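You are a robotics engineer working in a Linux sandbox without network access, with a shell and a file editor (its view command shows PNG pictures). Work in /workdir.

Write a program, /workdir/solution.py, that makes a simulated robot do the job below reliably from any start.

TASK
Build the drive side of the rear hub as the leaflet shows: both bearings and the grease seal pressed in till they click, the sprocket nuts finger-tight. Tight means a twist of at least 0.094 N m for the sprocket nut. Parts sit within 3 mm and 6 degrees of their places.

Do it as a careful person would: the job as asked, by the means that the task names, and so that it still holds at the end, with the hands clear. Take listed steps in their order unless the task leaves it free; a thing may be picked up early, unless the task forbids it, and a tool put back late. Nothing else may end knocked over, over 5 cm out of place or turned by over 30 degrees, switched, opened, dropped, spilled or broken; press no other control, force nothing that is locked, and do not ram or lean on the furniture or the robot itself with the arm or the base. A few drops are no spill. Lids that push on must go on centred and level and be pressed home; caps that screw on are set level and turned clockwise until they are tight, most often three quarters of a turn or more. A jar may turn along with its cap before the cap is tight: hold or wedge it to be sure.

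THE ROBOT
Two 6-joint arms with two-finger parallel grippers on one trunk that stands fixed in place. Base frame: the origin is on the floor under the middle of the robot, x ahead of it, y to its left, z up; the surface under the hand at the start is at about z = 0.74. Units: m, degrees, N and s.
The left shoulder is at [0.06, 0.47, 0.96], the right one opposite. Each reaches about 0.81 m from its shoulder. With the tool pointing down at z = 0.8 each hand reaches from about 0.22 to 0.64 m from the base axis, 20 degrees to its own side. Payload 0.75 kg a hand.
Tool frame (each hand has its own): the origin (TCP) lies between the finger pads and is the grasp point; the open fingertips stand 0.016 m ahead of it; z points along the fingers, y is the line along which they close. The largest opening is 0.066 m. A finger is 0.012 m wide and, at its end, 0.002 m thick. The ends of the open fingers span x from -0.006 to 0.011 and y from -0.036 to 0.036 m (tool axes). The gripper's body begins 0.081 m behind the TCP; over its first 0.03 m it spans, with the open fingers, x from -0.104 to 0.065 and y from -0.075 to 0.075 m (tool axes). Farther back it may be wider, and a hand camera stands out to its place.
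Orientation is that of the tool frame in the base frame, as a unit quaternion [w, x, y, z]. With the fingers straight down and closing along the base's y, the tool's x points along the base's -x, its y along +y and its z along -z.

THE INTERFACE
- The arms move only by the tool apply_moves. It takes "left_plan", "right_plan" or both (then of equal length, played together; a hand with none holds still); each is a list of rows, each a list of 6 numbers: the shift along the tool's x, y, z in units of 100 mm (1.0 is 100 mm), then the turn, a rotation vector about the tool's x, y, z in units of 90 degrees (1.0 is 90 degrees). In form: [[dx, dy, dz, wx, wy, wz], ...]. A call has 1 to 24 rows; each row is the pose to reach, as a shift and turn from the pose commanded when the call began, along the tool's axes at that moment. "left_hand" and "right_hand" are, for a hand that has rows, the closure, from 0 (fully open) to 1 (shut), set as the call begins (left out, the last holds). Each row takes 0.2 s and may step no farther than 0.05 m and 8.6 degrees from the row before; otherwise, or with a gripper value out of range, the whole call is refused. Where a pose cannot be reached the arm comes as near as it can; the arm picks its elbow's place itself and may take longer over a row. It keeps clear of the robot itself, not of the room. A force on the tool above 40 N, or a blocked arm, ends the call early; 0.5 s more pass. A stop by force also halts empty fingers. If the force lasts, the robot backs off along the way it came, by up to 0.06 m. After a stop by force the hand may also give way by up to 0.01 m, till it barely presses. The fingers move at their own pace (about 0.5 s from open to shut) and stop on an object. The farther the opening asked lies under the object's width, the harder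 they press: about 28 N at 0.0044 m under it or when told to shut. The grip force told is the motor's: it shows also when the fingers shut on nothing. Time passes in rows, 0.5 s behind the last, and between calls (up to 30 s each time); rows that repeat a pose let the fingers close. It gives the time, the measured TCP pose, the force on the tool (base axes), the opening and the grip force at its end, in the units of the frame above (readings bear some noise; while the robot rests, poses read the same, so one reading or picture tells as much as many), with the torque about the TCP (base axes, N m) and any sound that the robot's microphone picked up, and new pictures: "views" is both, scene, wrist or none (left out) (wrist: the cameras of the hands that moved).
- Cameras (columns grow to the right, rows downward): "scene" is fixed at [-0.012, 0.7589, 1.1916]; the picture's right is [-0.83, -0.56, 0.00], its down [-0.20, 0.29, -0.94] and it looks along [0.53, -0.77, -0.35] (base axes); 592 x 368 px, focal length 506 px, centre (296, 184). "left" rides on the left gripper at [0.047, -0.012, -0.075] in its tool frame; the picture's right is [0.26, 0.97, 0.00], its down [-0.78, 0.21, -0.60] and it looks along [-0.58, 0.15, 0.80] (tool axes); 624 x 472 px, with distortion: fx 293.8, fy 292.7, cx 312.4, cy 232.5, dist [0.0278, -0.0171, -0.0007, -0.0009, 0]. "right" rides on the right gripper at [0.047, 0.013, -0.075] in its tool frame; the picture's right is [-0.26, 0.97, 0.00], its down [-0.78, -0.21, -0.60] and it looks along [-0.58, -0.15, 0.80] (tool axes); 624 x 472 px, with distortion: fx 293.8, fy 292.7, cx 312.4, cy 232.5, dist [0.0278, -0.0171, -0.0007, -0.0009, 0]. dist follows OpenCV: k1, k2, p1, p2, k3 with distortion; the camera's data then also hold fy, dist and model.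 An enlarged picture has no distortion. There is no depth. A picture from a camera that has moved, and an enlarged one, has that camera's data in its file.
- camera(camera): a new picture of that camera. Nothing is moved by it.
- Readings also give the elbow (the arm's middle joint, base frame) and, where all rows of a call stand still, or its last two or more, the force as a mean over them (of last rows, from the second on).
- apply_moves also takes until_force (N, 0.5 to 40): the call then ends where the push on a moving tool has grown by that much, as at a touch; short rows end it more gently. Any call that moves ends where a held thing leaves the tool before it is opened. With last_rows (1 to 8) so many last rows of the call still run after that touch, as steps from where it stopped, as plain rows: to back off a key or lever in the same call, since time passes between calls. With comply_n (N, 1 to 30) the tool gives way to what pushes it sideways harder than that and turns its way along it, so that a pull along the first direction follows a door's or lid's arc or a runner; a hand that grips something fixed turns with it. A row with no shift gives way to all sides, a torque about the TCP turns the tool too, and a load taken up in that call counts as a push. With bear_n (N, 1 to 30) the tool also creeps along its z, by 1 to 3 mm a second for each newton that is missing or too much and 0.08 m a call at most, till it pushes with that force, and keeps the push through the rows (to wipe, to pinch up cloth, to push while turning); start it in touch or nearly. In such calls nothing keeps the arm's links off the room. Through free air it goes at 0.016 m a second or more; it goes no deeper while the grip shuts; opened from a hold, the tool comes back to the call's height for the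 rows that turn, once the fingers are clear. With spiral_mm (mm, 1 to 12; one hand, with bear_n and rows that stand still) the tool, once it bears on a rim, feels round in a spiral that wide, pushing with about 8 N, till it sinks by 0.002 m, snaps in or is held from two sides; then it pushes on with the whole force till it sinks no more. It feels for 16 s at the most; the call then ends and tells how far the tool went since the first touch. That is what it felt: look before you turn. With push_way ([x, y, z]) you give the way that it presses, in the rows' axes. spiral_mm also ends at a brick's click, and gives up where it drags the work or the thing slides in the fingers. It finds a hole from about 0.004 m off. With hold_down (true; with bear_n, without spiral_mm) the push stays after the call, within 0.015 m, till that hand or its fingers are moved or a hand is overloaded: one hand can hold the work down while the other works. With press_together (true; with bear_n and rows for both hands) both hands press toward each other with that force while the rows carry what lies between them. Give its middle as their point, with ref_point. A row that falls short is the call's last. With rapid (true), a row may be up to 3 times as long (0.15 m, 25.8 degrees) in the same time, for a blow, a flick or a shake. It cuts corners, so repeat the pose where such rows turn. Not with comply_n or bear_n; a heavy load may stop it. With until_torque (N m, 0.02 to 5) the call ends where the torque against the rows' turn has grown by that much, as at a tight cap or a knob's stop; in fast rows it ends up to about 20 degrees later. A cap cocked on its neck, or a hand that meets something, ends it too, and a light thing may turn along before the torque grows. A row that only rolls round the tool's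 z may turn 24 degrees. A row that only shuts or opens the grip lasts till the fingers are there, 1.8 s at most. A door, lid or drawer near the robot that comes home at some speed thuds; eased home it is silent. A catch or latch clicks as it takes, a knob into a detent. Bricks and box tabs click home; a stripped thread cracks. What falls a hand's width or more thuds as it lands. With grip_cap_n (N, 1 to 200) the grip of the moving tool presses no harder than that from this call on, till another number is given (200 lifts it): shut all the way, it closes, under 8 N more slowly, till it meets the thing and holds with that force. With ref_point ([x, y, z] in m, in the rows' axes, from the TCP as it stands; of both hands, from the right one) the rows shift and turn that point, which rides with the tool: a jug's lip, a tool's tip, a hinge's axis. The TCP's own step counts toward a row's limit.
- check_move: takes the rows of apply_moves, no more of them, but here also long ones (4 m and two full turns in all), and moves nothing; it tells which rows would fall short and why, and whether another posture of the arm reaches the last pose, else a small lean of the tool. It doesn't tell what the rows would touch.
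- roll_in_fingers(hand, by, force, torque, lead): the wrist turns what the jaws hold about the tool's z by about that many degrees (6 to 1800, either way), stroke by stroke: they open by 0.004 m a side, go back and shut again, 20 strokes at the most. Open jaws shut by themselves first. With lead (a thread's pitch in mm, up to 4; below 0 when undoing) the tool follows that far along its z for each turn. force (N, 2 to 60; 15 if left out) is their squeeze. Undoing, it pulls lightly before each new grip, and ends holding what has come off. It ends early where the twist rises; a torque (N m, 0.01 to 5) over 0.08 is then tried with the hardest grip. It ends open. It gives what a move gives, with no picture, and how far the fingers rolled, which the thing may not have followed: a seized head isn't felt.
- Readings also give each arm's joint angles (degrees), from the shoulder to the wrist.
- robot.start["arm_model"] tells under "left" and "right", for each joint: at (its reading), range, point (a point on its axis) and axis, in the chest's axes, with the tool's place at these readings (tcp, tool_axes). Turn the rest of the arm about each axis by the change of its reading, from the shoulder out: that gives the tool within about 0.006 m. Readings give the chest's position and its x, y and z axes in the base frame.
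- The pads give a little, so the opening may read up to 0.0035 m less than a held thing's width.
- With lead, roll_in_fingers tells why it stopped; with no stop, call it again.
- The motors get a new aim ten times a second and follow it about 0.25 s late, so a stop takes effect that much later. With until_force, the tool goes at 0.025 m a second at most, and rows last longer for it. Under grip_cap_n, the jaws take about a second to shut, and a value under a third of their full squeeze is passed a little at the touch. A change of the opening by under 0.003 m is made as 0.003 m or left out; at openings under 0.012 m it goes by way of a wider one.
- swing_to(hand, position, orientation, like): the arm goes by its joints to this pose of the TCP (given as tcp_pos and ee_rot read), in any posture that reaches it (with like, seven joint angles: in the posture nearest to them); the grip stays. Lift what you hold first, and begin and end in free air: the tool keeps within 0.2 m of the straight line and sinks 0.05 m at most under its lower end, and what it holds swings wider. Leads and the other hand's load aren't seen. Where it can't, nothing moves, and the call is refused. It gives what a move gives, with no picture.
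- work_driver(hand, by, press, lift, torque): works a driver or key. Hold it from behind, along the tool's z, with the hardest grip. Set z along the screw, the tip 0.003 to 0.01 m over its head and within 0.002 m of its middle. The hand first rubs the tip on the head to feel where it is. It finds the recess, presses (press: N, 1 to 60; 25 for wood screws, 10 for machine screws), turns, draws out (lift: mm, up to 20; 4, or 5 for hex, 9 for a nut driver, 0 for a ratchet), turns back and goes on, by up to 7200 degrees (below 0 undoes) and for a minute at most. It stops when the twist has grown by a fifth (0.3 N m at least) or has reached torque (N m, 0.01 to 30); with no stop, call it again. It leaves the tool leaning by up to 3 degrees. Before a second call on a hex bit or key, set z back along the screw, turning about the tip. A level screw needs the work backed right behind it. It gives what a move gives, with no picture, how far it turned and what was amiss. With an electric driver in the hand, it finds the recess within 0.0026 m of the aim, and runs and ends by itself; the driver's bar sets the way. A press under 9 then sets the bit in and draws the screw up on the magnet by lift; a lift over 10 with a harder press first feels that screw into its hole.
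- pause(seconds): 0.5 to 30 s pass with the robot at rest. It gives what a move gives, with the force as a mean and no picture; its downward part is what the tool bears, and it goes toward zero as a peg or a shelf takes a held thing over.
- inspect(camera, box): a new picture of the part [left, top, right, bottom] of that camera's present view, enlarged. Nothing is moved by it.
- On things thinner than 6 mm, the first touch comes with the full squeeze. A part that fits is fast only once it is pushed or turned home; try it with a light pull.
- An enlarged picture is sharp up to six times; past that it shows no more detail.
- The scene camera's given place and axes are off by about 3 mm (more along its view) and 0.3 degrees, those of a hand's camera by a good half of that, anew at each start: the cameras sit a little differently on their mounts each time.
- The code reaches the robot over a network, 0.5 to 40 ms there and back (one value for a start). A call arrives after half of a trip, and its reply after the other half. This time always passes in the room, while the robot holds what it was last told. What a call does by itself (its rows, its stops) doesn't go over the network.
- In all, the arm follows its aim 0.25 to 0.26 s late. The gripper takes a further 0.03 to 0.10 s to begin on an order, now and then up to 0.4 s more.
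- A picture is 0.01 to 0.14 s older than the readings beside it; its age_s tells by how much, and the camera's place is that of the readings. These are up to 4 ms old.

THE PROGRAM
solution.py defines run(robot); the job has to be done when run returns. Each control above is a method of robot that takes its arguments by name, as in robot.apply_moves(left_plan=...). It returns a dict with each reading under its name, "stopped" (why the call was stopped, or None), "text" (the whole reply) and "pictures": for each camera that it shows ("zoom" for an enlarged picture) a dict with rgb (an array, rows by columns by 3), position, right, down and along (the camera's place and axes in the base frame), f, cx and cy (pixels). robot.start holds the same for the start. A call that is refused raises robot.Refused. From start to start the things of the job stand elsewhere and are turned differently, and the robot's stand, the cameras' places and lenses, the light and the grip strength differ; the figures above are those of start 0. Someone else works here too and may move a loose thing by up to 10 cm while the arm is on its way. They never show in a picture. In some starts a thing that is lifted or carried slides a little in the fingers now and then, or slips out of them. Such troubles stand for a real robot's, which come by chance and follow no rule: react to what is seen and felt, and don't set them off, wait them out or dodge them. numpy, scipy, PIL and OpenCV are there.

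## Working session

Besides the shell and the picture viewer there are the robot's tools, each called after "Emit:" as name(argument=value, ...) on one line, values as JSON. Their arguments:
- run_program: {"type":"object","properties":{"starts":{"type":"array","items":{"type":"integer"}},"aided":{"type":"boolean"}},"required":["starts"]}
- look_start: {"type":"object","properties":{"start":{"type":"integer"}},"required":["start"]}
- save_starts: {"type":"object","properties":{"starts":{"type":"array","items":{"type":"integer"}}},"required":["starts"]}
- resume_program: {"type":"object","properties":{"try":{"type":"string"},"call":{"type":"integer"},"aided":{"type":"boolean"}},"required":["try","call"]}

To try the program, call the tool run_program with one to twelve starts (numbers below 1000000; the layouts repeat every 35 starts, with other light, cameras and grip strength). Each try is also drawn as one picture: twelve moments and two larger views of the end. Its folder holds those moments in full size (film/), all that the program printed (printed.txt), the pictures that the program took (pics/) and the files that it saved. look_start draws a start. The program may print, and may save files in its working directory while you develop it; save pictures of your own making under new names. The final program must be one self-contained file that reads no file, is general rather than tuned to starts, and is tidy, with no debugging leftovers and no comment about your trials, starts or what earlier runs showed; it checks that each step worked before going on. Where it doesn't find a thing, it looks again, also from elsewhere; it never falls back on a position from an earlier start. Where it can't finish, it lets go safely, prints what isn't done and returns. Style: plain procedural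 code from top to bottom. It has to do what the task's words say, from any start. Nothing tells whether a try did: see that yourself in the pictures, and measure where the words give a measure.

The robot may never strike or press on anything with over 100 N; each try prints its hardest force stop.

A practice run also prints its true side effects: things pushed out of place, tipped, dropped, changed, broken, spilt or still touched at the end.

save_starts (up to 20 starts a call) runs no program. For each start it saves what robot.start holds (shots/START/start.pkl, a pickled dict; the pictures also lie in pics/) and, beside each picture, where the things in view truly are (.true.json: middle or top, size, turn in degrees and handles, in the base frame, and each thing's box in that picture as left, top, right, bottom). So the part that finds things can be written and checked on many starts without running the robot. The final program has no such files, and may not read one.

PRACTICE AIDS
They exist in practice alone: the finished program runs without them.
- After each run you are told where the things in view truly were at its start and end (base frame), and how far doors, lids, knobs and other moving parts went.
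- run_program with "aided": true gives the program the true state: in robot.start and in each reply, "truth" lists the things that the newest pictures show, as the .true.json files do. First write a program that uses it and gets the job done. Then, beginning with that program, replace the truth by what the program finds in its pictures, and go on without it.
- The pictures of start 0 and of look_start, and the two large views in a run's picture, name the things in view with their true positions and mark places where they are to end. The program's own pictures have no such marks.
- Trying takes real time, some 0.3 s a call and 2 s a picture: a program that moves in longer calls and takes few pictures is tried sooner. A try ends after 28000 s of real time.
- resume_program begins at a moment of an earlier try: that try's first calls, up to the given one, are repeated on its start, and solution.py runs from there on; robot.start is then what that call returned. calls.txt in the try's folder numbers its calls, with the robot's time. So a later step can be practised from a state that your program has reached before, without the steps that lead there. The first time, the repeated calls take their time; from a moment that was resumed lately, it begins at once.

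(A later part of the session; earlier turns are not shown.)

```bash
cd /workdir; cat src/70_looking.py src/75_planning.py
```

```text
# ---------------------------------------------------------------- looking, and learning the arms' errors from the hub

def look(arm, centre=None, radius=0.0):
    """A picture from the hand's camera, enlarged on a ball if one is given; its pose is corrected. The places
    that later pictures give, against that of the first since a reading, show how the arm has crept."""
    optics, share = arm.optics, 1.0
    if centre is not None:
        optics.pose = tool_of(arm) @ arm.mount
        rim = pixels_of(optics, centre + radius * np.vstack([optics.pose[:3, :2].T, -optics.pose[:3, :2].T]))
        share = np.clip((np.ptp(rim, axis=0) / optics.size).max(), 1 / 6, 1)
    if share > 0.9:
        view = view_of(cell.robot.camera(camera=arm.hand)["pictures"][arm.hand])
    else:
        half = optics.size / 2 * share
        middle = np.clip((rim.min(0) + rim.max(0)) / 2, half, optics.size - half)
        box = [round(v) for v in np.r_[middle - half, middle + half]]
        view = view_of(cell.robot.inspect(camera=arm.hand, box=box)["pictures"]["zoom"])
    if arm.read_mount is None:
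        arm.read_mount = inverse(tool_at(arm.told, arm.joints)) @ view.pose
    arm.joints = joints_for(arm.told, view.pose @ inverse(arm.read_mount))
    view.arm, view.gap, view.joints = arm, arm.gap, arm.joints
    place_view(view)
    mask_fingers(view, view.tool, arm.gap)
    return view


def place_view(view):
    view.tool = tool_of(view.arm, view.joints)
    view.pose = view.tool @ view.arm.mount


def viewpoints(arm, target, distances, spot=-16 * DEG):
    """Joint readings that show a point in the part of the picture that the fingers leave free, the angle of
    each line of sight from the vertical, and its length."""
    azimuth, slant, roll, distance = (grid.ravel() for grid in np.meshgrid(
        np.arange(0, 360, 20) * DEG, np.arange(0, 61, 10) * DEG, np.arange(0, 360, 20) * DEG, distances))
    sight = spin(2, azimuth) @ spin(1, math.pi - slant) @ spin(2, roll)
    cameras = np.tile(np.eye(4), (len(sight), 1, 1))
    cameras[:, :3, :3] = sight @ turn([spot, 0, 0])
    cameras[:, :3, 3] = target - sight[:, :, 2] * distance[:, None]
    tools = cameras @ inverse(arm.mount)
    joints = joints_for(arm.true, tools)
    good = (joint_margin(joints) > 3 * DEG) & (tools[:, 2, 2] < -0.5)
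    return joints[good], slant[good], distance[good]


def effort(arm, joints):
    """About how long the way to these joint readings is, in metres at the tool."""
    return np.abs((joints - arm.joints) * [0.6, 0.6, 0.4, 0.33, 0.33, 0.33]).max(-1)


def first_clear(arm, joints, cost, needed):
    """The cheapest of these joint readings at which the hand is clear of everything, or None."""
    order = np.argsort(cost)
    for batch in np.array_split(order, len(order) // 40 + 1):
        if len(batch):
            clear = room_for(arm, joints[batch], moving_balls(arm), obstacles(arm.held), needed) >= needed
            if clear.any():
                return joints[batch[clear.argmax()]]
    return None


def look_down_on(arm, target, distance, slant=0.0):
    """Bring the camera over a point. Tells whether a place for it was found."""
    take_turn(arm)
    joints, slants, distances = viewpoints(arm, target, distance * np.array([1, 1.15, 1.3, 1.5]))
    goal = first_clear(arm, joints, 3 * np.abs(slants - slant) + 6 * distances + 0.6 * effort(arm, joints), 60 * MM)
    return goal is not None and travel(arm, goal)


def wobble_at(view, point):
    """The covariance, about a point, of what the readings leave unknown of a camera's pose."""
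    away = lever(point - view.tool[:3, 3] + view.arm.true.lengths[2] * view.tool[:3, 2])
    return away @ np.linalg.inv(firmness(0.4 * MM, 0.12 * DEG)) @ away.T


def take_sighting(view, found):
    """Note where a view showed the hub and its tray, and work out anew the errors of that arm and its camera."""
    arm, chain = view.arm, view.arm.true
    firm = np.linalg.inv(4 * np.linalg.inv(found.firm + firmness(0.1, 1.0)) + wobble_at(view, found.pose[:3, 3]))
    arm.sightings.append((view.joints, inverse(view.pose) @ found.pose, firm))
    spread = np.r_[[0.3] * 3, np.array([0.3, 0.3, 20, 1e-3, 1, 1, 3, 2, 4]) * DEG, [1.8 * MM] * 3, [0.2 * DEG] * 3]
    for _ in range(3):
        normal = np.diag(1 / spread ** 2)
        pull = -normal @ np.r_[0, 0, 0, turn_vector(turn_onto(UP, chain.axes[:, 2]))[:2], 0, chain.offsets,
                               step_between(arm.told_mount, arm.mount)]
        for joints, seen, firm in arm.sightings:
            tool = tool_of(arm, joints)
            camera = tool @ arm.mount
            hub = camera @ seen
            slopes = np.hstack([lever(hub[:3, 3] - chain.shoulder), jacobian(chain, joints, hub[:3, 3]),
                                lever(hub[:3, 3] - camera[:3, 3]) @ np.kron(np.eye(2), tool[:3, :3])])
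            miss = step_between(ORIGIN, hub)
            weight = firm / max(1.0, miss @ firm @ miss / 25) ** 0.5
            normal += slopes.T @ weight @ slopes
            pull -= slopes.T @ weight @ miss
        step = np.linalg.solve(normal, pull)
        chain.shoulder, chain.axes = chain.shoulder + step[:3], turn(step[3:6]) @ chain.axes
        chain.offsets, arm.mount = chain.offsets + step[6:12], nudged(arm.mount, step[12:])
    place_view(view)


def search_hub(view):
    """The best fit of the hub anywhere on the table in a picture."""
    best, where = -1.0, ORIGIN
    steps = np.arange(-48, 49, 6) * MM
    shifts = np.stack(np.meshgrid(steps, steps, [0]), -1).reshape(-1, 3)
    for x, y in itertools.product(np.arange(-0.2, 0.21, 0.1), np.arange(-0.4, 0.41, 0.1)):
        pose = pose_of((x, y, 0))
        points, tangents = outline(view, HUB, pose, most=200)
        if len(points) > 60:
            normals = drawn(view, points, tangents, pose)[1]
            scores = agreement(view, pixels_of(view, carry(pose, points) + shifts[:, None]), normals, 2).mean(1)
            if scores.max() * min(1, len(points) / 200) > best:
                best, where = scores.max() * min(1, len(points) / 200), shifted(pose, shifts[scores.argmax()])
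    return fit(view, HUB, where, firmness(0.02, 4 * DEG), search=10, reaches=(9, 7, 5, 3, 3))


def find_hub(arm):
    """Look over the table from several places until the hub shows."""
    for x, y in ((0, 0), (0, -0.18), (0, 0.18), (0.1, 0), (-0.1, -0.08)):
        if look_down_on(arm, np.array([x, y, 0]), 0.4):
            view = look(arm)
            found = search_hub(view)
            if found.share > 0.55 and found.count > 200:
                for other in cell.arms:
                    if other is not arm and not other.sightings:
                        other.true.shoulder = other.true.shoulder - found.pose[:3, 3] * [1, 1, 0]
                take_sighting(view, found)
                return True
    return False


def calibrate(arm):
    """See the hub from postures that differ as much as they can."""
    top = UP * 60 * MM
    joints, slant, distance = viewpoints(arm, top, [0.22, 0.27, 0.33, 0.4])
    scale, visited, doubt = np.array([3, 3, 1.5, 1, 1.5, 0.5]), [arm.joints], 12 * MM
    for _ in range(7):
        novelty = np.min([np.linalg.norm((joints - seen) * scale, axis=1) for seen in visited], 0)
        goal = first_clear(arm, joints, 8 * distance + 0.7 * effort(arm, joints) - np.minimum(novelty, 2), 45 * MM)
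        if goal is None:
            break
        visited.append(goal)
        travel(arm, goal)
        view = look(arm, top, 85 * MM + doubt)
        found = fit(view, HUB, ORIGIN, firmness(doubt, doubt * 5), search=view.focal[0] * doubt * 10,
                    reaches=(12, 7, 4, 3))
        if found.share > 0.5 and found.count > 150:
            take_sighting(view, found)
            doubt = max(4 * MM, 0.7 * doubt)
    return len(arm.sightings) >= 4


def set_up(robot):
    cell.robot, cell.clicks, cell.mishaps, cell.failures = robot, 0, [], []
    cell.hub = SimpleNamespace(kind="hub", pose=ORIGIN, placed=True)
    cell.things = [cell.hub]
    cell.arms = [new_arm(robot.start, hand) for hand in HANDS]
    take_readings(robot.start)
    for arm in cell.arms:
        arm.true.shoulder = arm.told.shoulder - [0.53, 0.05, 0.74 - TABLE]
        arm.aim, arm.astray, arm.parked = tool_at(arm.told, arm.joints), True, False
        arm.bias, arm.held, arm.sightings = np.zeros(6), None, []
        arm.optics = view_of(robot.start["pictures"][arm.hand])
        arm.mount = arm.told_mount = inverse(arm.aim) @ arm.optics.pose


# ---------------------------------------------------------------- choosing an arm, a grip and places to regrip

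TIP = np.array([2.5, 0, 16]) * MM
TOES = TIP + np.array([[-6, 0, 0], [6, 0, 0]]) * MM
SLACK = 8 * MM
REGRIP = 5.0


def pinches(width, toes, bites=(6,), middle=(0, 0), across=90, tilts=range(-60, 61, 3), cost=0.0, frame=ORIGIN):
    """Grips as (tool pose in the part's frame, width, cost). The jaws close along the bearing `across`, their
    lowest corner is at a height in `toes`, and their tips reach `bites` past the middle; the first of each is best."""
    grips = []
    for tilt, roll, toe, bite in itertools.product(tilts, (0, 180), toes, bites):
        axes = spin(2, (across - 90) * DEG) @ spin(1, (180 - tilt) * DEG) @ spin(2, roll * DEG)
        anchor = TIP - UP * bite * MM
        place = np.r_[np.array(middle) * MM, toe * MM - ((TOES - anchor) @ axes[2]).min()]
        grips.append((frame @ pose_of(place - axes @ anchor, axes), width * MM,
                      cost + 0.5 * toes.index(toe) + 0.5 * bites.index(bite)))
    return grips


def upside_down(kind):
    return pose_of(UP * KINDS[kind].height, np.diag([-1.0, 1, -1]))


def grips_for(kind):
    level, steep = range(0, 61, 3), range(0, 91, 3)
    if kind == "tube":
        return pinches(19.5, (32, 17), (6, 3.5), tilts=steep)
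    if kind in ("hub bearing", "carrier bearing"):
        return pinches(2 * KINDS[kind].radius / MM, (4.8,), (6.5,), tilts=level)
    if kind == "seal":
        return pinches(40, (2.8,), (6.5,), tilts=level) + pinches(7.6, (1.5,), (3,), (0, 16.2), tilts=level, cost=6)
    if kind == "collar":
        return pinches(24, (9.5, 3), (6, 3.5), tilts=steep)
    if kind == "O-ring":
        rolled = [pose_of(np.array([-25, 0, 1.5]) * MM, spin(1, -roll * DEG)) for roll in (20, 25, 30, 35)]
        return (pinches(4, (1,), (3,), middle=(0, 25), tilts=range(-45, 46, 3), cost=1)
                + sum((pinches(4, (-0.6,), (0,), across=0, tilts=[0], frame=frame) for frame in rolled), []))
    if kind == "sleeve":
        return (pinches(16.6, (4.2,), (6, 3), tilts=steep)
                + pinches(23, (8,), (3,), tilts=steep, cost=1, frame=upside_down(kind)))
    if kind == "nut":
        return pinches(13, (2.6,), (2.5, 5), tilts=steep) + sum((
            pinches(15, (2.2,), (2.5, 1), across=0, tilts=steep, cost=2, frame=frame)
            for frame in (ORIGIN, upside_down(kind))), [])
    if kind == "carrier":
        return sum((pinches(53.8, (24,), (7,), across=across, tilts=level) for across in range(0, 90, 10)), [])
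    if kind == "sprocket":
        return sum((pinches(44.5, (1.5,), (3.5,), 50 * heading(k * 360 / 34 * DEG)[:2], k * 360 / 34)
                    for k in range(17)), [])
    on_end = pose_of(np.array([-13.55, 0, 10.5]) * MM, spin(1, 90 * DEG))
    return sum((pinches(27.5, (11, 3), middle=(0.2, side * 8), across=0)
                + pinches(34.3, (13,), middle=(0, side * 23.4), cost=5)
                + pinches(19, (13,), middle=(0, side * 11), across=0, cost=1, frame=on_end)
                + pinches(27.5, (11,), middle=(-0.2, side * 8), across=0, cost=1, frame=upside_down(kind))
                for side in (-1, 1)), [])


def prepare_grips():
    for name in set(KINDS) - {"hub", "driver"}:
        kind = KINDS[name]
        kind.grips, kind.widths, kind.costs = map(np.array, zip(*grips_for(name)))
        count = kind.folds or 24
        turns = [pose_of(rotation=spin(2, k * 2 * math.pi / count)) for k in range(count)]
        kind.turns = np.array(turns + [upside_down(name) @ each for each in turns if kind.flips])


def posture_cost(arm, tools, widths):
    """How awkward each tool pose is for an arm, more so if one like it has failed; infinite if it is out of reach
    or down on the table."""
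    cost = np.full(tools.shape[:-2], np.inf)
    fair = tools[..., 2, 2] < -0.4
    tools, widths = tools[fair], np.broadcast_to(widths, fair.shape)[fair]
    joints = joints_for(arm.true, tools)
    toes = np.vstack([TOES, TOES]) + np.multiply.outer(widths / 2 + SLACK / 2 + 2 * MM, np.outer([1, 1, -1, -1], [0, 1, 0]))
    toes = toes @ np.swapaxes(tools[:, :3, :3], 1, 2) + tools[:, None, :3, 3]
    body = (tools[:, 2, :3] @ BODY_BALLS[:, :3].T + tools[:, 2, 3:] - BODY_BALLS[:, 3]).min(1)
    margin = joint_margin(joints)
    good = (margin > 4 * DEG) & (body > TABLE + 2 * MM) & ((toes[..., 2] - floor_under(toes, 1 * MM)).min(1) > 0.8 * MM)
    sight = tools[:, 2, :3] @ unit(TIP - arm.mount[:3, 3])
    awkward = (1.5 * (1 - tools[:, 2, 2] ** 2) + 1.5 * (1 - sight ** 2) + 4 * tools[:, 2, 1] ** 2
               + np.maximum(0, 1 - margin / (14 * DEG)) + 3 * np.maximum(0, 1 - (joints[:, 2] - 16 * DEG) / (36 * DEG)) ** 2)
    for failed in cell.failures:
        alike = (tools[:, :3, :3] * failed[:3, :3]).sum((1, 2)) > 2.85
        awkward += 1.5 * (alike & (np.linalg.norm(tools[:, :3, 3] - failed[:3, 3], axis=1) < 20 * MM))
    cost[fair] = np.where(good, awkward, np.inf)
    return cost


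def site_of(thing, pose, drop=0.0, toll=0.0, place=None):
    """A pose in which a part can rest, with the cost of each arm, turn of the part and grip there. It may be let
    go up to `drop` above it. A site on the work has its `place` there."""
    kind = KINDS[thing.kind]
    cost = np.stack([posture_cost(arm, pose @ kind.turns[:, None] @ kind.grips, kind.widths) for arm in cell.arms])
    return SimpleNamespace(pose=pose, drop=drop, place=place, cost=cost + toll, checked=np.isinf(cost),
                           rise=np.zeros(cost.shape, np.float32))


def way_up(tool):
    """The way in which open jaws leave a part: as near to upward as their faces allow."""
    return unit(UP - tool[..., :3, 1] * tool[..., 2:3, 1])


def check_site(thing, site, side, turns, grips):
    """Find out how low the open hand can go there, and raise the costs by how tight it is."""
    kind, arm = KINDS[thing.kind], cell.arms[side]
    held, balls = kind.turns[turns] @ kind.grips[grips], hand_cloud(kind.widths[grips] + SLACK)
    roomy = balls + np.multiply.outer(np.minimum(0.12 * (TIP[2] - balls[..., 2]), 10 * MM), [0, 0, 0, 1])
    others = obstacles(thing)

    def room(which, rise, cloud, bodies, floor=True):
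        moved = site.pose @ held[which]
        moved[:, :3, 3] += (UP if site.drop else way_up(moved)) * np.reshape(rise, (-1, 1))
        joints = joints_for(arm.true, moved)
        return np.where(joint_margin(joints) > 2 * DEG, room_for(arm, joints, cloud[which], bodies, 3 * MM, floor), -1)

    rise = np.full(len(held), np.inf)
    left = np.flatnonzero(room(slice(None), 0, balls, [(kind.solids, site.pose)]) > 0.8 * MM)
    for height in np.arange(0, site.drop + 0.1 * MM, 2 * MM):
        if len(left):
            clear = room(left, height, balls, others) > 1.2 * MM
            rise[left[clear]], left = height, left[~clear]
    extra, fair = rise * 100, np.flatnonzero(np.isfinite(rise))
    for height in np.array([9, 20, 35, 55]) * MM:
        if len(fair):
            clear = room(fair, rise[fair] + height, balls, others) > 1.2 * MM
            extra[fair[~clear]], fair = np.inf, fair[clear]
    if len(fair):
        extra[fair] += 0.3 * np.maximum(0, 3 - room(fair, rise[fair], roomy, others, floor=False) / MM)
    site.cost[side, turns, grips] += extra
    site.rise[side, turns, grips], site.checked[side, turns, grips] = rise, True


def cheapest_way(thing, start, goals, relays):
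    """The moves (arm's side, grip, site from, site to) that bring a part to one of its goals, and their cost."""
    kind, sites = KINDS[thing.kind], [start] + relays + goals
    least = np.array([site.cost.min(1) for site in sites]) + kind.costs / 2
    while True:
        to_go = [np.where(np.arange(len(sites)) > len(relays), 0.0, np.inf)]
        for _ in range(4 if relays else 1):
            onward = (least + to_go[-1][:, None, None]).min(0)
            to_go.append(np.minimum(to_go[-1], (least + onward).min((1, 2)) + REGRIP))
        if np.isinf(to_go[-1][0]):
            return [], np.inf
        moves, here, sure = [], 0, True
        for rest in to_go[-2::-1]:
            if here <= len(relays):
                totals = least[here] + least + rest[:, None, None]
                there, side, grip = np.unravel_index(totals.argmin(), totals.shape)
                moves.append((side, grip, sites[here], sites[there]))
                for end, other in ((here, there), (there, here)):
                    site = sites[end]
                    hope = np.where(site.checked[side], np.inf, site.cost[side] + least[other, side] + kind.costs / 2)
                    if np.isfinite(hope[site.cost[side, :, grip].argmin(), grip]):
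                        best = np.argsort(hope, axis=None)[:min(40, np.isfinite(hope).sum())]
                        check_site(thing, site, side, *np.unravel_index(best, hope.shape))
                        least[end], sure = site.cost.min(1) + kind.costs / 2, False
                here = there
        if sure:
            return moves, to_go[-1][0]


def rested(kind, rotation, spot):
    """The pose of a part that is turned so and touches the tray or the table with its middle over a spot."""
    pose = pose_of(np.r_[spot[:2], 0], rotation) @ pose_of(-UP * kind.height / 2)
    points = carry(pose, kind.skin)
    return shifted(pose, -UP * (points[:, 2] - floor_under(points)).min())


def free_spots(thing, count):
    """Places on the tray with room for a part, far from each other and best near to both arms."""
    kind = KINDS[thing.kind]
    (x0, y0), (x1, y1) = SLAB[0].corners.min(0) + kind.reach + 8 * MM, SLAB[0].corners.max(0) - kind.reach - 8 * MM
    spots = np.stack(np.meshgrid(np.arange(x0, x1, 10 * MM), np.arange(y0, y1, 10 * MM), [0.0]), -1).reshape(-1, 3)
    column = np.array([3, 12, 21, 50])[:, None] * MM * UP
    room = np.full(len(spots), 0.1)
    for solids, pose in obstacles(thing):
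        for solid in solids:
            near = np.linalg.norm(spots - carry(pose, solid.points).mean(0), axis=1) < 0.25
            points = carry(inverse(pose), (spots[near, None] + column).reshape(-1, 3))
            room[near] = np.minimum(room[near], distance_to(solid, points).reshape(-1, len(column)).min(1))
    room -= kind.radius
    farthest = np.max([np.linalg.norm(spots - arm.true.shoulder, axis=1) for arm in cell.arms], 0)
    worth, chosen = np.where(room > 5 * MM, 3 * np.minimum(room, 30 * MM) - farthest, -np.inf), []
    while len(chosen) < count and np.isfinite(worth.max()):
        chosen.append(spots[worth.argmax()])
        worth[np.linalg.norm(spots - chosen[-1], axis=1) < 45 * MM] = -np.inf
    return chosen


def tray_sites(thing, fall):
    """Sites on free spots of the tray for a part that is tipped over by so many degrees."""
    kind, on_side = KINDS[thing.kind], fall % 180 != 0
    yaws = range(0, 360, 30) if on_side else range(0, 360 // kind.folds, 20) if kind.folds else [0]
    return [site_of(thing, rested(kind, spin(2, yaw * DEG) @ lying(thing.kind, fall), spot), toll=1.0 * on_side)
            for spot in free_spots(thing, 5 if on_side else 10) for yaw in yaws]


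def falls_of(thing):
    """The lies that a part has gone through, from upright to its present one."""
    falls, cosine = (0,) + FALLS.get(thing.kind, ()), np.clip(thing.pose[2, 2], -1, 1)
    tilt = math.acos(abs(cosine) if KINDS[thing.kind].flips else cosine) / DEG
    return falls[:1 + np.abs(np.abs(falls) - tilt).argmin()]


def way_out(thing):
    """The shortest level shift that takes a part out from under any loose one that hangs over it."""
    points, ways = carry(thing.pose, KINDS[thing.kind].skin), spin(2, np.arange(0, 360, 20) * DEG)[:, :, 0]
    loose = obstacles(thing, *[other for other in cell.things if other.placed])[1:]

    def room(shifts, bodies):
        return clearance(points + shifts[:, None], np.zeros(len(points)), bodies, 3 * MM)

    for length in np.arange(0, 61, 4) * MM:
        above = np.min([room(ways * length + UP * rise * MM, loose) for rise in (4, 8, 12, 18)], 0)
        if above.max() > (2.5 if length else -0.5) * MM:
            return ways[above.argmax()] * length
        ways = ways[room(ways * (length + 4 * MM), obstacles(thing)) > -0.5 * MM]
        if not len(ways):
            break
    return np.zeros(3)
```

```bash
cd /workdir; cat src/80_handling.py src/90_job.py
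```

```text
# ---------------------------------------------------------------- picking up and setting down

def hover_over(arm, tool, balls, heights):
    """Joint readings for the lowest clear pose above a pose of the tool."""
    joints = np.array([within_reach(arm, shifted(tool, way_up(tool) * height)) for height in heights])
    room = room_for(arm, joints, balls, obstacles(arm.held), 8 * MM)
    return joints[room.argmax()]


def see_resting(arm, thing):
    """Measure from close by where a part lies. Tells whether it is still there."""
    kind, middle = KINDS[thing.kind], middle_of(thing.kind, thing.pose)
    view = look(arm, middle, kind.reach + 9 * MM)
    tilt = 1 if abs(thing.pose[2, 2]) > 0.99 else 3
    firm = firmness(np.array([3, 3, 2]) * MM, np.array([tilt, tilt, 5]) * DEG, pivot=middle - thing.pose[:3, 3])
    found = fit(view, kind.solids, thing.pose, firm, obstacles(thing), search=view.focal[0] * 0.04,
                reaches=(10, 6, 4, 3))
    if found.share > 0.5:
        sunk = UP * (middle - middle_of(thing.kind, found.pose))[2]
        thing.pose, arm.true.shoulder = shifted(found.pose, sunk), arm.true.shoulder + sunk
    return found.share > 0.5


def see_held(arm):
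    """Measure how the part lies in the hand, in which it may have swung. Tells whether it is still there."""
    kind = KINDS[arm.held.kind]
    view = look(arm, middle_of(arm.held.kind, tool_of(arm) @ arm.grasp), kind.reach + 5 * MM)
    pinch, best, squash = TIP - UP * 4 * MM, None, np.eye(4)
    if arm.held.kind == "seal":
        squash[:3, :3] -= (arm.width - arm.gap) / (2 * kind.radius) * np.outer(arm.grasp[1, :3], arm.grasp[1, :3])
    for swing in np.array([0, 10, -10, 22, -22, 36, -36]) * DEG:
        pose = view.tool @ pose_of(pinch, spin(1, swing)) @ pose_of(-pinch) @ arm.grasp
        firm = firmness(np.array([2, 0.5, 2]) * MM, np.array([1.5, 5, 1.5]) * DEG, view.tool[:3, :3],
                        carry(view.tool, pinch) - pose[:3, 3])
        found = fit(view, kind.solids, pose @ squash, firm, search=view.focal[0] * 0.035, reaches=(12, 7, 4, 3))
        best = found if best is None or found.share > best.share + 0.03 else best
        if best.share > 0.72:
            break
    if best.share > 0.55:
        arm.grasp = inverse(view.tool) @ best.pose @ np.linalg.inv(squash)
    return best.share > 0.55


def pick_up(arm, thing, number):
    """Take a part, whose pose is already turned to suit the grip of that number, and lift it."""
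    kind = KINDS[thing.kind]
    grasp, width = kind.grips[number], kind.widths[number]
    take_turn(arm)
    goal = hover_over(arm, thing.pose @ grasp, hand_cloud(WIDEST), np.array([35, 50, 70, 90, 120]) * MM)
    travel(arm, goal, **open_to(arm, WIDEST))
    if not see_resting(arm, thing):
        return False
    tool = thing.pose @ grasp
    grip(arm, width + SLACK)
    near = shifted(tool, way_up(tool) * 12 * MM)
    slide(arm, near)
    settle(arm, near, aside=1.2 * MM, along=4 * MM)
    slide(arm, shifted(tool, UP * 1 * MM), pace=5 * MM)
    settle(arm, tool, aside=1.2 * MM, along=0.8 * MM)
    if thing.kind == "O-ring":
        slide(arm, tool @ pose_of(UP * 4.5 * MM), pace=2 * MM, free=False)
    grip(arm, 0, {"O-ring": 9, "seal": 7}.get(thing.kind, 200))
    if not width - 6 * MM < arm.gap < width + 3 * MM:
        grip(arm, width + SLACK)
        slide(arm, shifted(tool, way_up(tool) * 40 * MM))
        return False
    arm.held, arm.grasp, arm.width = thing, inverse(tool_of(arm)) @ thing.pose, width
    arm.grasp[1, 3], thing.taken_at, cell.mishaps, cell.clicks = inverse(grasp)[1, 3], tool, [], 0
    if way_out(thing).any():
        slide(arm, shifted(tool_of(arm), way_out(thing) + UP * 0.5 * MM), pace=4 * MM, free=False)
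    slide(arm, shifted(tool_of(arm), UP * 30 * MM), pace=8 * MM)
    return see_held(arm)


def register(arm, base, point):
    """Shift the arm's frame so that a point of the hub or the carrier is where it is known to be, and note how
    that body is turned."""
    kind = KINDS[base.kind]
    view = look(arm, carry(base.pose, UP * 0.6 * kind.height), 80 * MM)
    if arm.held:
        arm.held.pose = view.tool @ arm.grasp
    firm = firmness(3 * MM, np.array([0.3, 0.3, 1.5]) * DEG, pivot=point - base.pose[:3, 3])
    found = fit(view, kind.solids, base.pose, firm, obstacles(base), search=view.focal[0] * 0.035, reaches=(7, 4, 3))
    if found.share > 0.5:
        turned = turn_vector(found.pose[:3, :3] @ base.pose[:3, :3].T)[2]
        spot = carry(inverse(base.pose), point)
        base.pose = nudged(base.pose, np.r_[np.zeros(5), turned])
        arm.true.shoulder = arm.true.shoulder + carry(base.pose, spot) - carry(found.pose, spot)
    return found.share > 0.5


def bearing_load(arm, point, force):
    """The joint torques that press a point of the hand straight down."""
    return -force * jacobian(arm.true, arm.joints, carry(tool_of(arm), point))[2]


def set_down(arm, base, place, seat, release):
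    """Lower the held part toward its place on a base, work it in past the seat's entry with a twist, and let go
    `release` above that place."""
    thing = arm.held
    foot = carry(inverse(place), np.r_[middle_of(thing.kind, place)[:2], carry(place, KINDS[thing.kind].skin)[:, 2].min()])

    def spot():
        return carry(base.pose @ place, foot)

    def tool_for(rise, twist=0.0):
        at = spot() + UP * rise + lead
        return pose_of(at, spin(2, twist)) @ pose_of(-spot()) @ base.pose @ place @ inverse(arm.grasp)

    def off_now():
        return carry(tool_of(arm) @ arm.grasp, foot) - spot()

    def hover(rise, aside, along):
        settle(arm, tool_for(rise), carry(arm.grasp, foot), aside, along)

    def work_down(rise, rows, force):
        rises = np.linspace(off_now()[2], rise, rows + 1)[1:]
        twists = seat.twist * np.sin(np.arange(1, rows + 1) * 60 * DEG)
        follow(arm, [within_reach(arm, tool_for(*row)) for row in zip(rises, twists)], free=False,
               load=bearing_load(arm, carry(arm.grasp, foot), force))

    def fits_in_hand():
        """Whether the part, as it now lies in the hand, can still be brought well into its seat."""
        joints = joints_for(arm.true, tool_for(entry - 0.7 * depth))[None]
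        return joint_margin(joints)[0] > -1 * DEG and room_for(arm, joints, hand_cloud(arm.gap), obstacles(thing))[0] > -1 * MM

    over, entry, lead = seat.over - spot()[2], seat.entry - spot()[2], np.zeros(3)
    depth = min(entry - release, 6 * MM)
    travel(arm, within_reach(arm, tool_for(over + 16 * MM)))
    hover(max(off_now()[2], over + 8 * MM), 1.5 * MM, 4 * MM)
    for attempt in range(10):
        register(arm, base, spot() + UP * entry)
        if not see_held(arm) or not fits_in_hand():
            break
        if off_now()[2] > entry + 20 * MM:
            hover(over + 6 * MM, 1 * MM, 3 * MM)
            slide(arm, tool_for(entry + 8 * MM), pace=5 * MM)
            register(arm, base, spot() + UP * entry)
        hover(entry + 2.3 * MM, 0.5 * MM, 1.3 * MM)
        slide(arm, tool_for(entry - 1.2 * MM), pace=1.5 * MM, free=False)
        landed = off_now()
        lead = 0.7 * lead - 0.4 * landed * [1, 1, 0] if attempt % 2 else lead
        for force in (1.0, 2.5):
            if off_now()[2] > entry - 0.7 * depth:
                work_down(max(min(off_now()[2], entry) - 1 * MM, entry - depth), 12, force)
        see_held(arm)
        print('   in', np.round((landed - UP * entry) / MM, 1), np.round((off_now() - UP * entry) / MM, 1), round(depth / MM, 1))  #D
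        if off_now()[2] < entry - 0.6 * depth or thing.kind == "seal" and np.hypot(*off_now()[:2]) < 0.5 * MM:
            lead = np.zeros(3)
            for force in (0.0, 2.0):
                if off_now()[2] > release + 3 * MM:
                    work_down(release + 1 * MM, 6 * math.ceil((off_now()[2] - release) / (14 * MM)), force)
            print('   rise', round(off_now()[2] / MM, 1), round(release / MM, 1))  #D
            let_go(arm, base.pose @ place)
            return True
        slide(arm, tool_for(entry + 6 * MM), pace=4 * MM, free=False)
    cell.mishaps.append(spot())
    slide(arm, shifted(tool_of(arm), UP * max(0.0, over + 15 * MM - off_now()[2])), pace=6 * MM, free=False)
    return False


def put_on_tray(arm, tool):
    """Set the held part down on the tray from about this pose of the tool."""
    def touching():
        balls = moving_balls(arm)
        points = carry(tool, balls[:, :3])
        return shifted(tool, -UP * (points[:, 2] - balls[:, 3] - floor_under(points)).min())

    travel(arm, within_reach(arm, shifted(touching(), UP * 25 * MM)))
    see_held(arm)
    tool = touching()
    slide(arm, shifted(tool, UP * 8 * MM), pace=6 * MM)
    settle(arm, shifted(tool, UP * 6 * MM), aside=2 * MM, along=2 * MM)
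    slide(arm, shifted(tool, -UP * 2 * MM), pace=2 * MM, free=False)
    follow(arm, [arm.joints], free=False)
    let_go(arm, tool_of(arm) @ arm.grasp, way_up(tool))


def put_away(arm, number):
    """Get rid of a part that is held with the grip of that number, if it is still in the hand."""
    thing, side = arm.held, HANDS.index(arm.hand)
    kind = KINDS[thing.kind]
    if arm.gap > arm.width - 6 * MM:
        sites = [site for fall in (0,) + FALLS.get(thing.kind, ()) for site in tray_sites(thing, fall)]
        for site in sorted(sites, key=lambda each: each.cost[side, :, number].min())[:20]:
            best = site.cost[side, :, number].argmin(keepdims=True)
            check_site(thing, site, side, best, np.array([number]))
            if np.isfinite(site.cost[side, best[0], number]):
                return put_on_tray(arm, site.pose @ kind.turns[best[0]] @ kind.grips[number])
        return put_on_tray(arm, thing.taken_at)
    cell.mishaps.append(carry(tool_of(arm), TIP))
    let_go(arm, thing.taken_at @ arm.grasp)


def let_go(arm, pose, way=UP):
    arm.held.pose, arm.held = pose, None
    grip(arm, arm.width + SLACK)
    slide(arm, shifted(tool_of(arm), way * 45 * MM), pace=7 * MM)
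    grip(arm, WIDEST)


def plan_press(thing, spots, level, gap):
    """The best arm, tool pose and leading corner for pushing one of some spots down to a level, with the fingertips
    `gap` apart about it, and how far that is."""
    azimuth, tilt, roll = (grid.ravel() * DEG for grid in np.meshgrid(range(0, 360, 10), range(9, 58, 3), (0, 180)))
    tools = np.tile(np.eye(4), (len(tilt), 1, 1))
    tools[:, :3, :3] = spin(2, azimuth) @ spin(1, math.pi - tilt) @ spin(2, roll)
    toes = TOES[(tools[:, 2, :3] @ TOES.T).argmin(1)]
    for spot in spots:
        tools[:, :3, 3] = np.r_[spot[:2], level] - np.einsum("nij,nj->ni", tools[:, :3, :3], toes)
        costs = np.array([posture_cost(arm, tools, gap) + 4 * np.sin(tilt) ** 2 + 0.7 * arm.parked for arm in cell.arms])
        order = np.argsort(costs, axis=None)[:min(150, np.isfinite(costs).sum())]
        for side, k in np.array(np.unravel_index(order, costs.shape)).T:
            arm = cell.arms[side]
            path = joints_for(arm.true, np.array([shifted(tools[k], UP * rise * MM) for rise in (1, 12, 25, 45)]))
            if room_for(arm, path, hand_cloud(gap), obstacles(thing), 3 * MM).min() > 0.8 * MM:
                return arm, tools[k], toes[k], spot[2] - level
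    return None


def press(base, plan, gap, forces):
    """Press as planned, harder and harder until something clicks. Returns the arm that did it."""
    arm, tool, toe, proud = plan
    point, clicks = carry(tool, toe), cell.clicks
    take_turn(arm)
    travel(arm, within_reach(arm, shifted(tool, UP * (proud + 40 * MM))), **open_to(arm, WIDEST))
    register(arm, base, point)
    grip(arm, gap)
    near = shifted(tool, UP * (proud + 6 * MM))
    slide(arm, shifted(near, UP * 10 * MM), pace=8 * MM)
    settle(arm, near, toe, aside=0.8 * MM, along=3 * MM)
    slide(arm, shifted(near, -UP * 7 * MM), pace=3 * MM, free=False)
    for force in forces:
        for _ in range(6):
            height = carry(tool_of(arm), toe)[2]
            joints = within_reach(arm, shifted(tool, UP * max(height - point[2] - 0.5 * MM, -1 * MM)))
            went = follow(arm, [joints], free=False, load=bearing_load(arm, toe, force))
            if not went or not point[2] + 1 * MM < carry(tool_of(arm), toe)[2] < height - 1 * MM:
                break
        if cell.clicks > clicks or not went:
            break
    print('   pressed', force, np.round(miss_of(arm, tool, toe) / np.r_[[MM] * 3, [DEG] * 3], 1))  #D
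    follow(arm, [arm.joints], free=False)
    slide(arm, shifted(tool, UP * (proud + 45 * MM)), pace=8 * MM)
    grip(arm, WIDEST)
    return arm


def see_placed(arm, thing, base, place, seat):
    """Find a part at or over its place. Tells whether it was seen."""
    kind, goal = KINDS[thing.kind], base.pose @ place
    register(arm, base, middle_of(thing.kind, goal))
    goal, screens = base.pose @ place, obstacles(thing)
    middle = middle_of(thing.kind, goal)

    def firm_for(pose):
        return firmness(2 * MM, np.array([5, 5, 3]) * DEG, pivot=middle_of(thing.kind, pose) - pose[:3, 3])

    view = look(arm, middle, kind.reach + 12 * MM)
    found = fit(view, kind.solids, goal, firm_for(goal), screens, view.focal[0] * 0.015, (7, 4, 3))
    if found.share < 0.75:
        highest = seat.entry + kind.height / 2 - middle[2]
        view = look(arm, middle + UP * highest / 2, kind.reach + highest / 2 + 8 * MM)
        leans = [np.zeros(3)] + [heading(k * 45 * DEG) * tilt * DEG for k in range(8) for tilt in (11, 24)]
        poses = [pose_of(middle + UP * rise, turn(lean)) @ pose_of(-middle) @ goal
                 for rise in np.arange(0, highest + 3 * MM, 4 * MM) for lean in leans]
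        found = max(found, best_fit(view, kind.solids, poses, firm_for, screens, view.focal[0] * 0.03),
                    key=lambda each: each.share)
    if found.share > 0.55:
        thing.pose = found.pose
    print('   seen', thing.kind, round(found.share, 2), found.count, np.round(step_between(goal, found.pose) / np.r_[[MM] * 3, [DEG] * 3], 1))  #D
    return found.share > 0.55


def push_home(arm, thing, base, place, seat):
    """Look at a part that was let go, and push down what stands up until it lies in its place. A press fit must
    also have clicked since the part was taken."""
    kind = KINDS[thing.kind]
    for attempt in range(8):
        if arm is None:
            return False
        if not see_placed(arm, thing, base, place, seat) and not (
                look_down_on(arm, (base.pose @ place)[:3, 3], 0.17) and see_placed(arm, thing, base, place, seat)):
            find_again(thing)
            return False
        goal, middle = base.pose @ place, middle_of(thing.kind, thing.pose)
        spots, level = carry(thing.pose, kind.spots), goal[2, 3] + kind.spots[0, 2]
        aside, top = np.hypot(*(middle - middle_of(thing.kind, goal))[:2]), spots[:, 2].max()
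        if top < level + seat.proud and aside < 2.5 * MM and (cell.clicks or not seat.press):
            return True
        if attempt == 7 or aside > 9 * MM:
            return False
        if seat.press and aside < 2.5 * MM and angle_between(thing.pose[:3, 2], UP) < (4 if attempt % 2 else 7) * DEG:
            plan = plan_press(thing, [np.r_[goal[:2, 3], top]], level, seat.press)
            arm = plan and press(base, plan, seat.press, range(8, 29, 4))
        else:
            highest = spots[np.argsort(-spots[:, 2])[:len(spots) // 2]]
            plans = (plan_press(thing, highest, max(level, top - depth * MM), 0.0) for depth in (30, 8, 4, 2))
            plan = next((plan for plan in plans if plan), None)
            arm = plan and press(base, plan, 0.0, (4, 7 + 2 * attempt))


# ---------------------------------------------------------------- the job, as the leaflet shows it

def seat_of(kind, base, height, over, entry, drop, twist=7.0, proud=2.5, press=None):
    """Heights are in mm over the tray: of the part's foot at its place, of what it passes over on its way there, and
    of the entry at which it starts to fit closely. It is let go up to `drop` above its place."""
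    return SimpleNamespace(kind=kind, base=base, height=height * MM, over=over * MM, entry=entry * MM, drop=drop * MM,
                           twist=twist * DEG, proud=proud * MM, press=press)


CARRIER_HEIGHT = 68.8
SEATS = ([seat_of("tube", "hub", 26.5, 129, 129, 36),
          seat_of("hub bearing", "hub", 74, 129, 129, 14, proud=3, press=27 * MM)]
         + [seat_of("rubber", "hub", 61, 84, 84, 16, twist=2)] * 4
         + [seat_of("O-ring", "hub", 80, 129, 88, 8, twist=0, proud=1.5),
            seat_of("sleeve", "hub", 86, 129, 129, 4),
            seat_of("carrier", "hub", CARRIER_HEIGHT, 129, 81, 2, twist=2),
            seat_of("carrier bearing", "carrier", 88.5, 129, 107.5, 21, proud=3, press=24 * MM),
            seat_of("seal", "carrier", 100.5, 129, 107.5, 9, proud=3, press=32 * MM),
            seat_of("collar", "hub", 100.5, 129, 129, 8),
            seat_of("sprocket", "carrier", 90.4, 129, 108.8, 20, twist=1.5)]
         + [seat_of("nut", "carrier", 96.4 + THREAD / MM, 108.8, 108.8, 2)] * 4)


def base_of(seat):
    return next(thing for thing in cell.things if thing.kind == seat.base and thing.placed)


def places_for(seat):
    """The free places for a part, in the frame of its base."""
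    base = base_of(seat)
    height = seat.height - (CARRIER_HEIGHT * MM if seat.base == "carrier" else 0.0)
    radius = {"rubber": 44 * MM, "nut": 50 * MM}.get(seat.kind, 0.0)
    count = 4 if radius else 2 if seat.kind == "sprocket" else 1
    places = [pose_of(radius * heading(k * 90 * DEG) + UP * height, spin(2, k * 90 * DEG)) for k in range(count)]
    if seat.kind == "nut":
        places = [place @ pose_of(rotation=spin(2, yaw * DEG)) for place in places for yaw in range(0, 60, 15)]
    taken = [thing.pose[:2, 3] for thing in cell.things if thing.placed and thing.kind == seat.kind]
    return [place for place in places if all(np.hypot(*((base.pose @ place)[:2, 3] - at)) > 15 * MM for at in taken)]


def goals_for(thing, seat):
    """The sites at which a part may be let go. A rubber may go in outer side up, which brings its pocket in reach."""
    base, goals = base_of(seat), []
    for place in places_for(seat):
        for roll, rise in ((0, 0), (8, 15), (15, 19), (22, 23), (29, 28), (35, 31)) if seat.kind == "rubber" else ((0, 0),):
            edge = np.array([14 * MM, 0, 0])
            pose = base.pose @ place @ pose_of(edge + UP * rise * MM, spin(1, -roll * DEG)) @ pose_of(-edge)
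            goals.append(site_of(thing, pose, 6 * MM if roll else seat.drop, roll / 8, place))
    return goals


def way_for(thing, seat, by_tray):
    """The moves that bring a part to its seat, if need be by way of the tray, and their cost. A rubber that has
    fallen over is first set on its edge, from where it drops back."""
    goals, falls = goals_for(thing, seat), falls_of(thing) if by_tray else ()
    if thing.kind == "rubber" and len(falls) > 1:
        goals, falls = tray_sites(thing, falls[-2] - 38), falls[-1:]
    relays = [site for fall in falls for site in tray_sites(thing, fall)]
    return cheapest_way(thing, site_of(thing, thing.pose), goals, relays)


def next_move(seat):
    """The loose part to take for a seat and the move to make with it, or None."""
    loose = [thing for thing in cell.things if thing.kind == seat.kind and not thing.placed]
    for by_tray, limit in ((False, REGRIP + 6), (True, np.inf)):
        ways = [(*way_for(thing, seat, by_tray), thing) for thing in loose]
        moves, cost, thing = min(ways, key=lambda way: way[1], default=([], np.inf, None))
        if cost < limit:
            return thing, moves[0]
    return None


def move_part(thing, seat, move):
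    """Make a move with a part. Tells whether it was let go at its seat; if not, the part is looked for anew."""
    kind, base = KINDS[thing.kind], base_of(seat)
    side, number, here, there = move
    arm, before, after = cell.arms[side], here.cost[side, :, number].argmin(), there.cost[side, :, number].argmin()
    goal, grasp = there.pose @ kind.turns[after], kind.grips[number]
    print('==', thing.kind, arm.hand, np.round(thing.pose[:3, 3] / MM), 't', round(angle_between(thing.pose[:3, 2], UP) / DEG), '->', np.round(goal[:3, 3] / MM), 't', round(angle_between(there.pose[:3, 2], UP) / DEG), 'cost', round(here.cost[side, before, number], 1), round(there.cost[side, after, number], 1), 'tilt', round(angle_between((thing.pose @ kind.turns[before] @ grasp)[:3, 2], -UP) / DEG), round(angle_between((goal @ grasp)[:3, 2], -UP) / DEG), 'w', kind.widths[number] / MM, 'rise', round(there.rise[side, after, number] / MM))  #D
    thing.pose = thing.pose @ kind.turns[before]
    pick = thing.pose @ grasp
    if not pick_up(arm, thing, number):
        print('   PICK FAILED', round(arm.gap / MM, 1), bool(arm.held))  #D
        cell.failures.append(pick)
    elif there.place is None:
        put_on_tray(arm, goal @ grasp)
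    elif set_down(arm, base, inverse(base.pose) @ goal, seat, there.rise[side, after, number] - 1.5 * MM):
        return True
    else:
        print('   SET DOWN FAILED', round(arm.gap / MM, 1))  #D
        cell.failures.append(goal @ grasp)
    if arm.held:
        put_away(arm, number)
    find_again(thing)
    return False


def fit_part(seat):
    """Bring a part to its seat and make it fast there. Tells whether that was seen to have worked."""
    base, searched = base_of(seat), False
    for _ in range(10):
        choice = next_move(seat)
        if choice is None and searched:
            break
        if choice is None:
            print('   NO WAY', seat.kind, missing())  #D
            cell.things = [thing for thing in cell.things if thing.placed or thing.kind != seat.kind]
            search_again([seat.kind], [np.zeros(3)])
        elif move_part(choice[0], seat, choice[1]):
            thing, (side, _, _, there) = choice
            if push_home(cell.arms[side], thing, base, there.place, seat):
                thing.placed, thing.pose = True, thing.pose if seat.kind == "carrier" else base.pose @ there.place
                return seat.kind != "nut" or any(screw_down(thing, base, there.place[:3, 3] - UP * THREAD) for _ in range(3))
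            print('   NOT HOME')  #D
        searched = choice is None
    return False


def take_stock():
    """Find the hub with both arms, learn their errors from it, and find the parts. Tells whether the hub showed."""
    for arm in cell.arms:
        park(arm)
    for arm in cell.arms:
        if not (find_hub(arm) and calibrate(arm) or find_hub(arm) and calibrate(arm)):
            return False
    search(CIRCLES, [np.array([-0.03, y, 0]) for y in (-0.23, 0.23)], 1)
    search(KINDS, PATCHES, 1)
    search_again(KINDS, [np.zeros(3)])
    return True


def run(robot):
    set_up(robot)
    prepare_grips()
    left = list(SEATS)
    try:
        if take_stock():
            while left and fit_part(left[0]):
                left.pop(0)
    except robot.Refused as refusal:
        print("The robot refused a move:", refusal)
    for arm in cell.arms:
        if arm.held:
            put_on_tray(arm, arm.held.taken_at)
        if not arm.parked:
            park(arm)
    print("Not done: " + ", ".join(seat.kind for seat in left) if left else "The drive side of the hub is built.")
```

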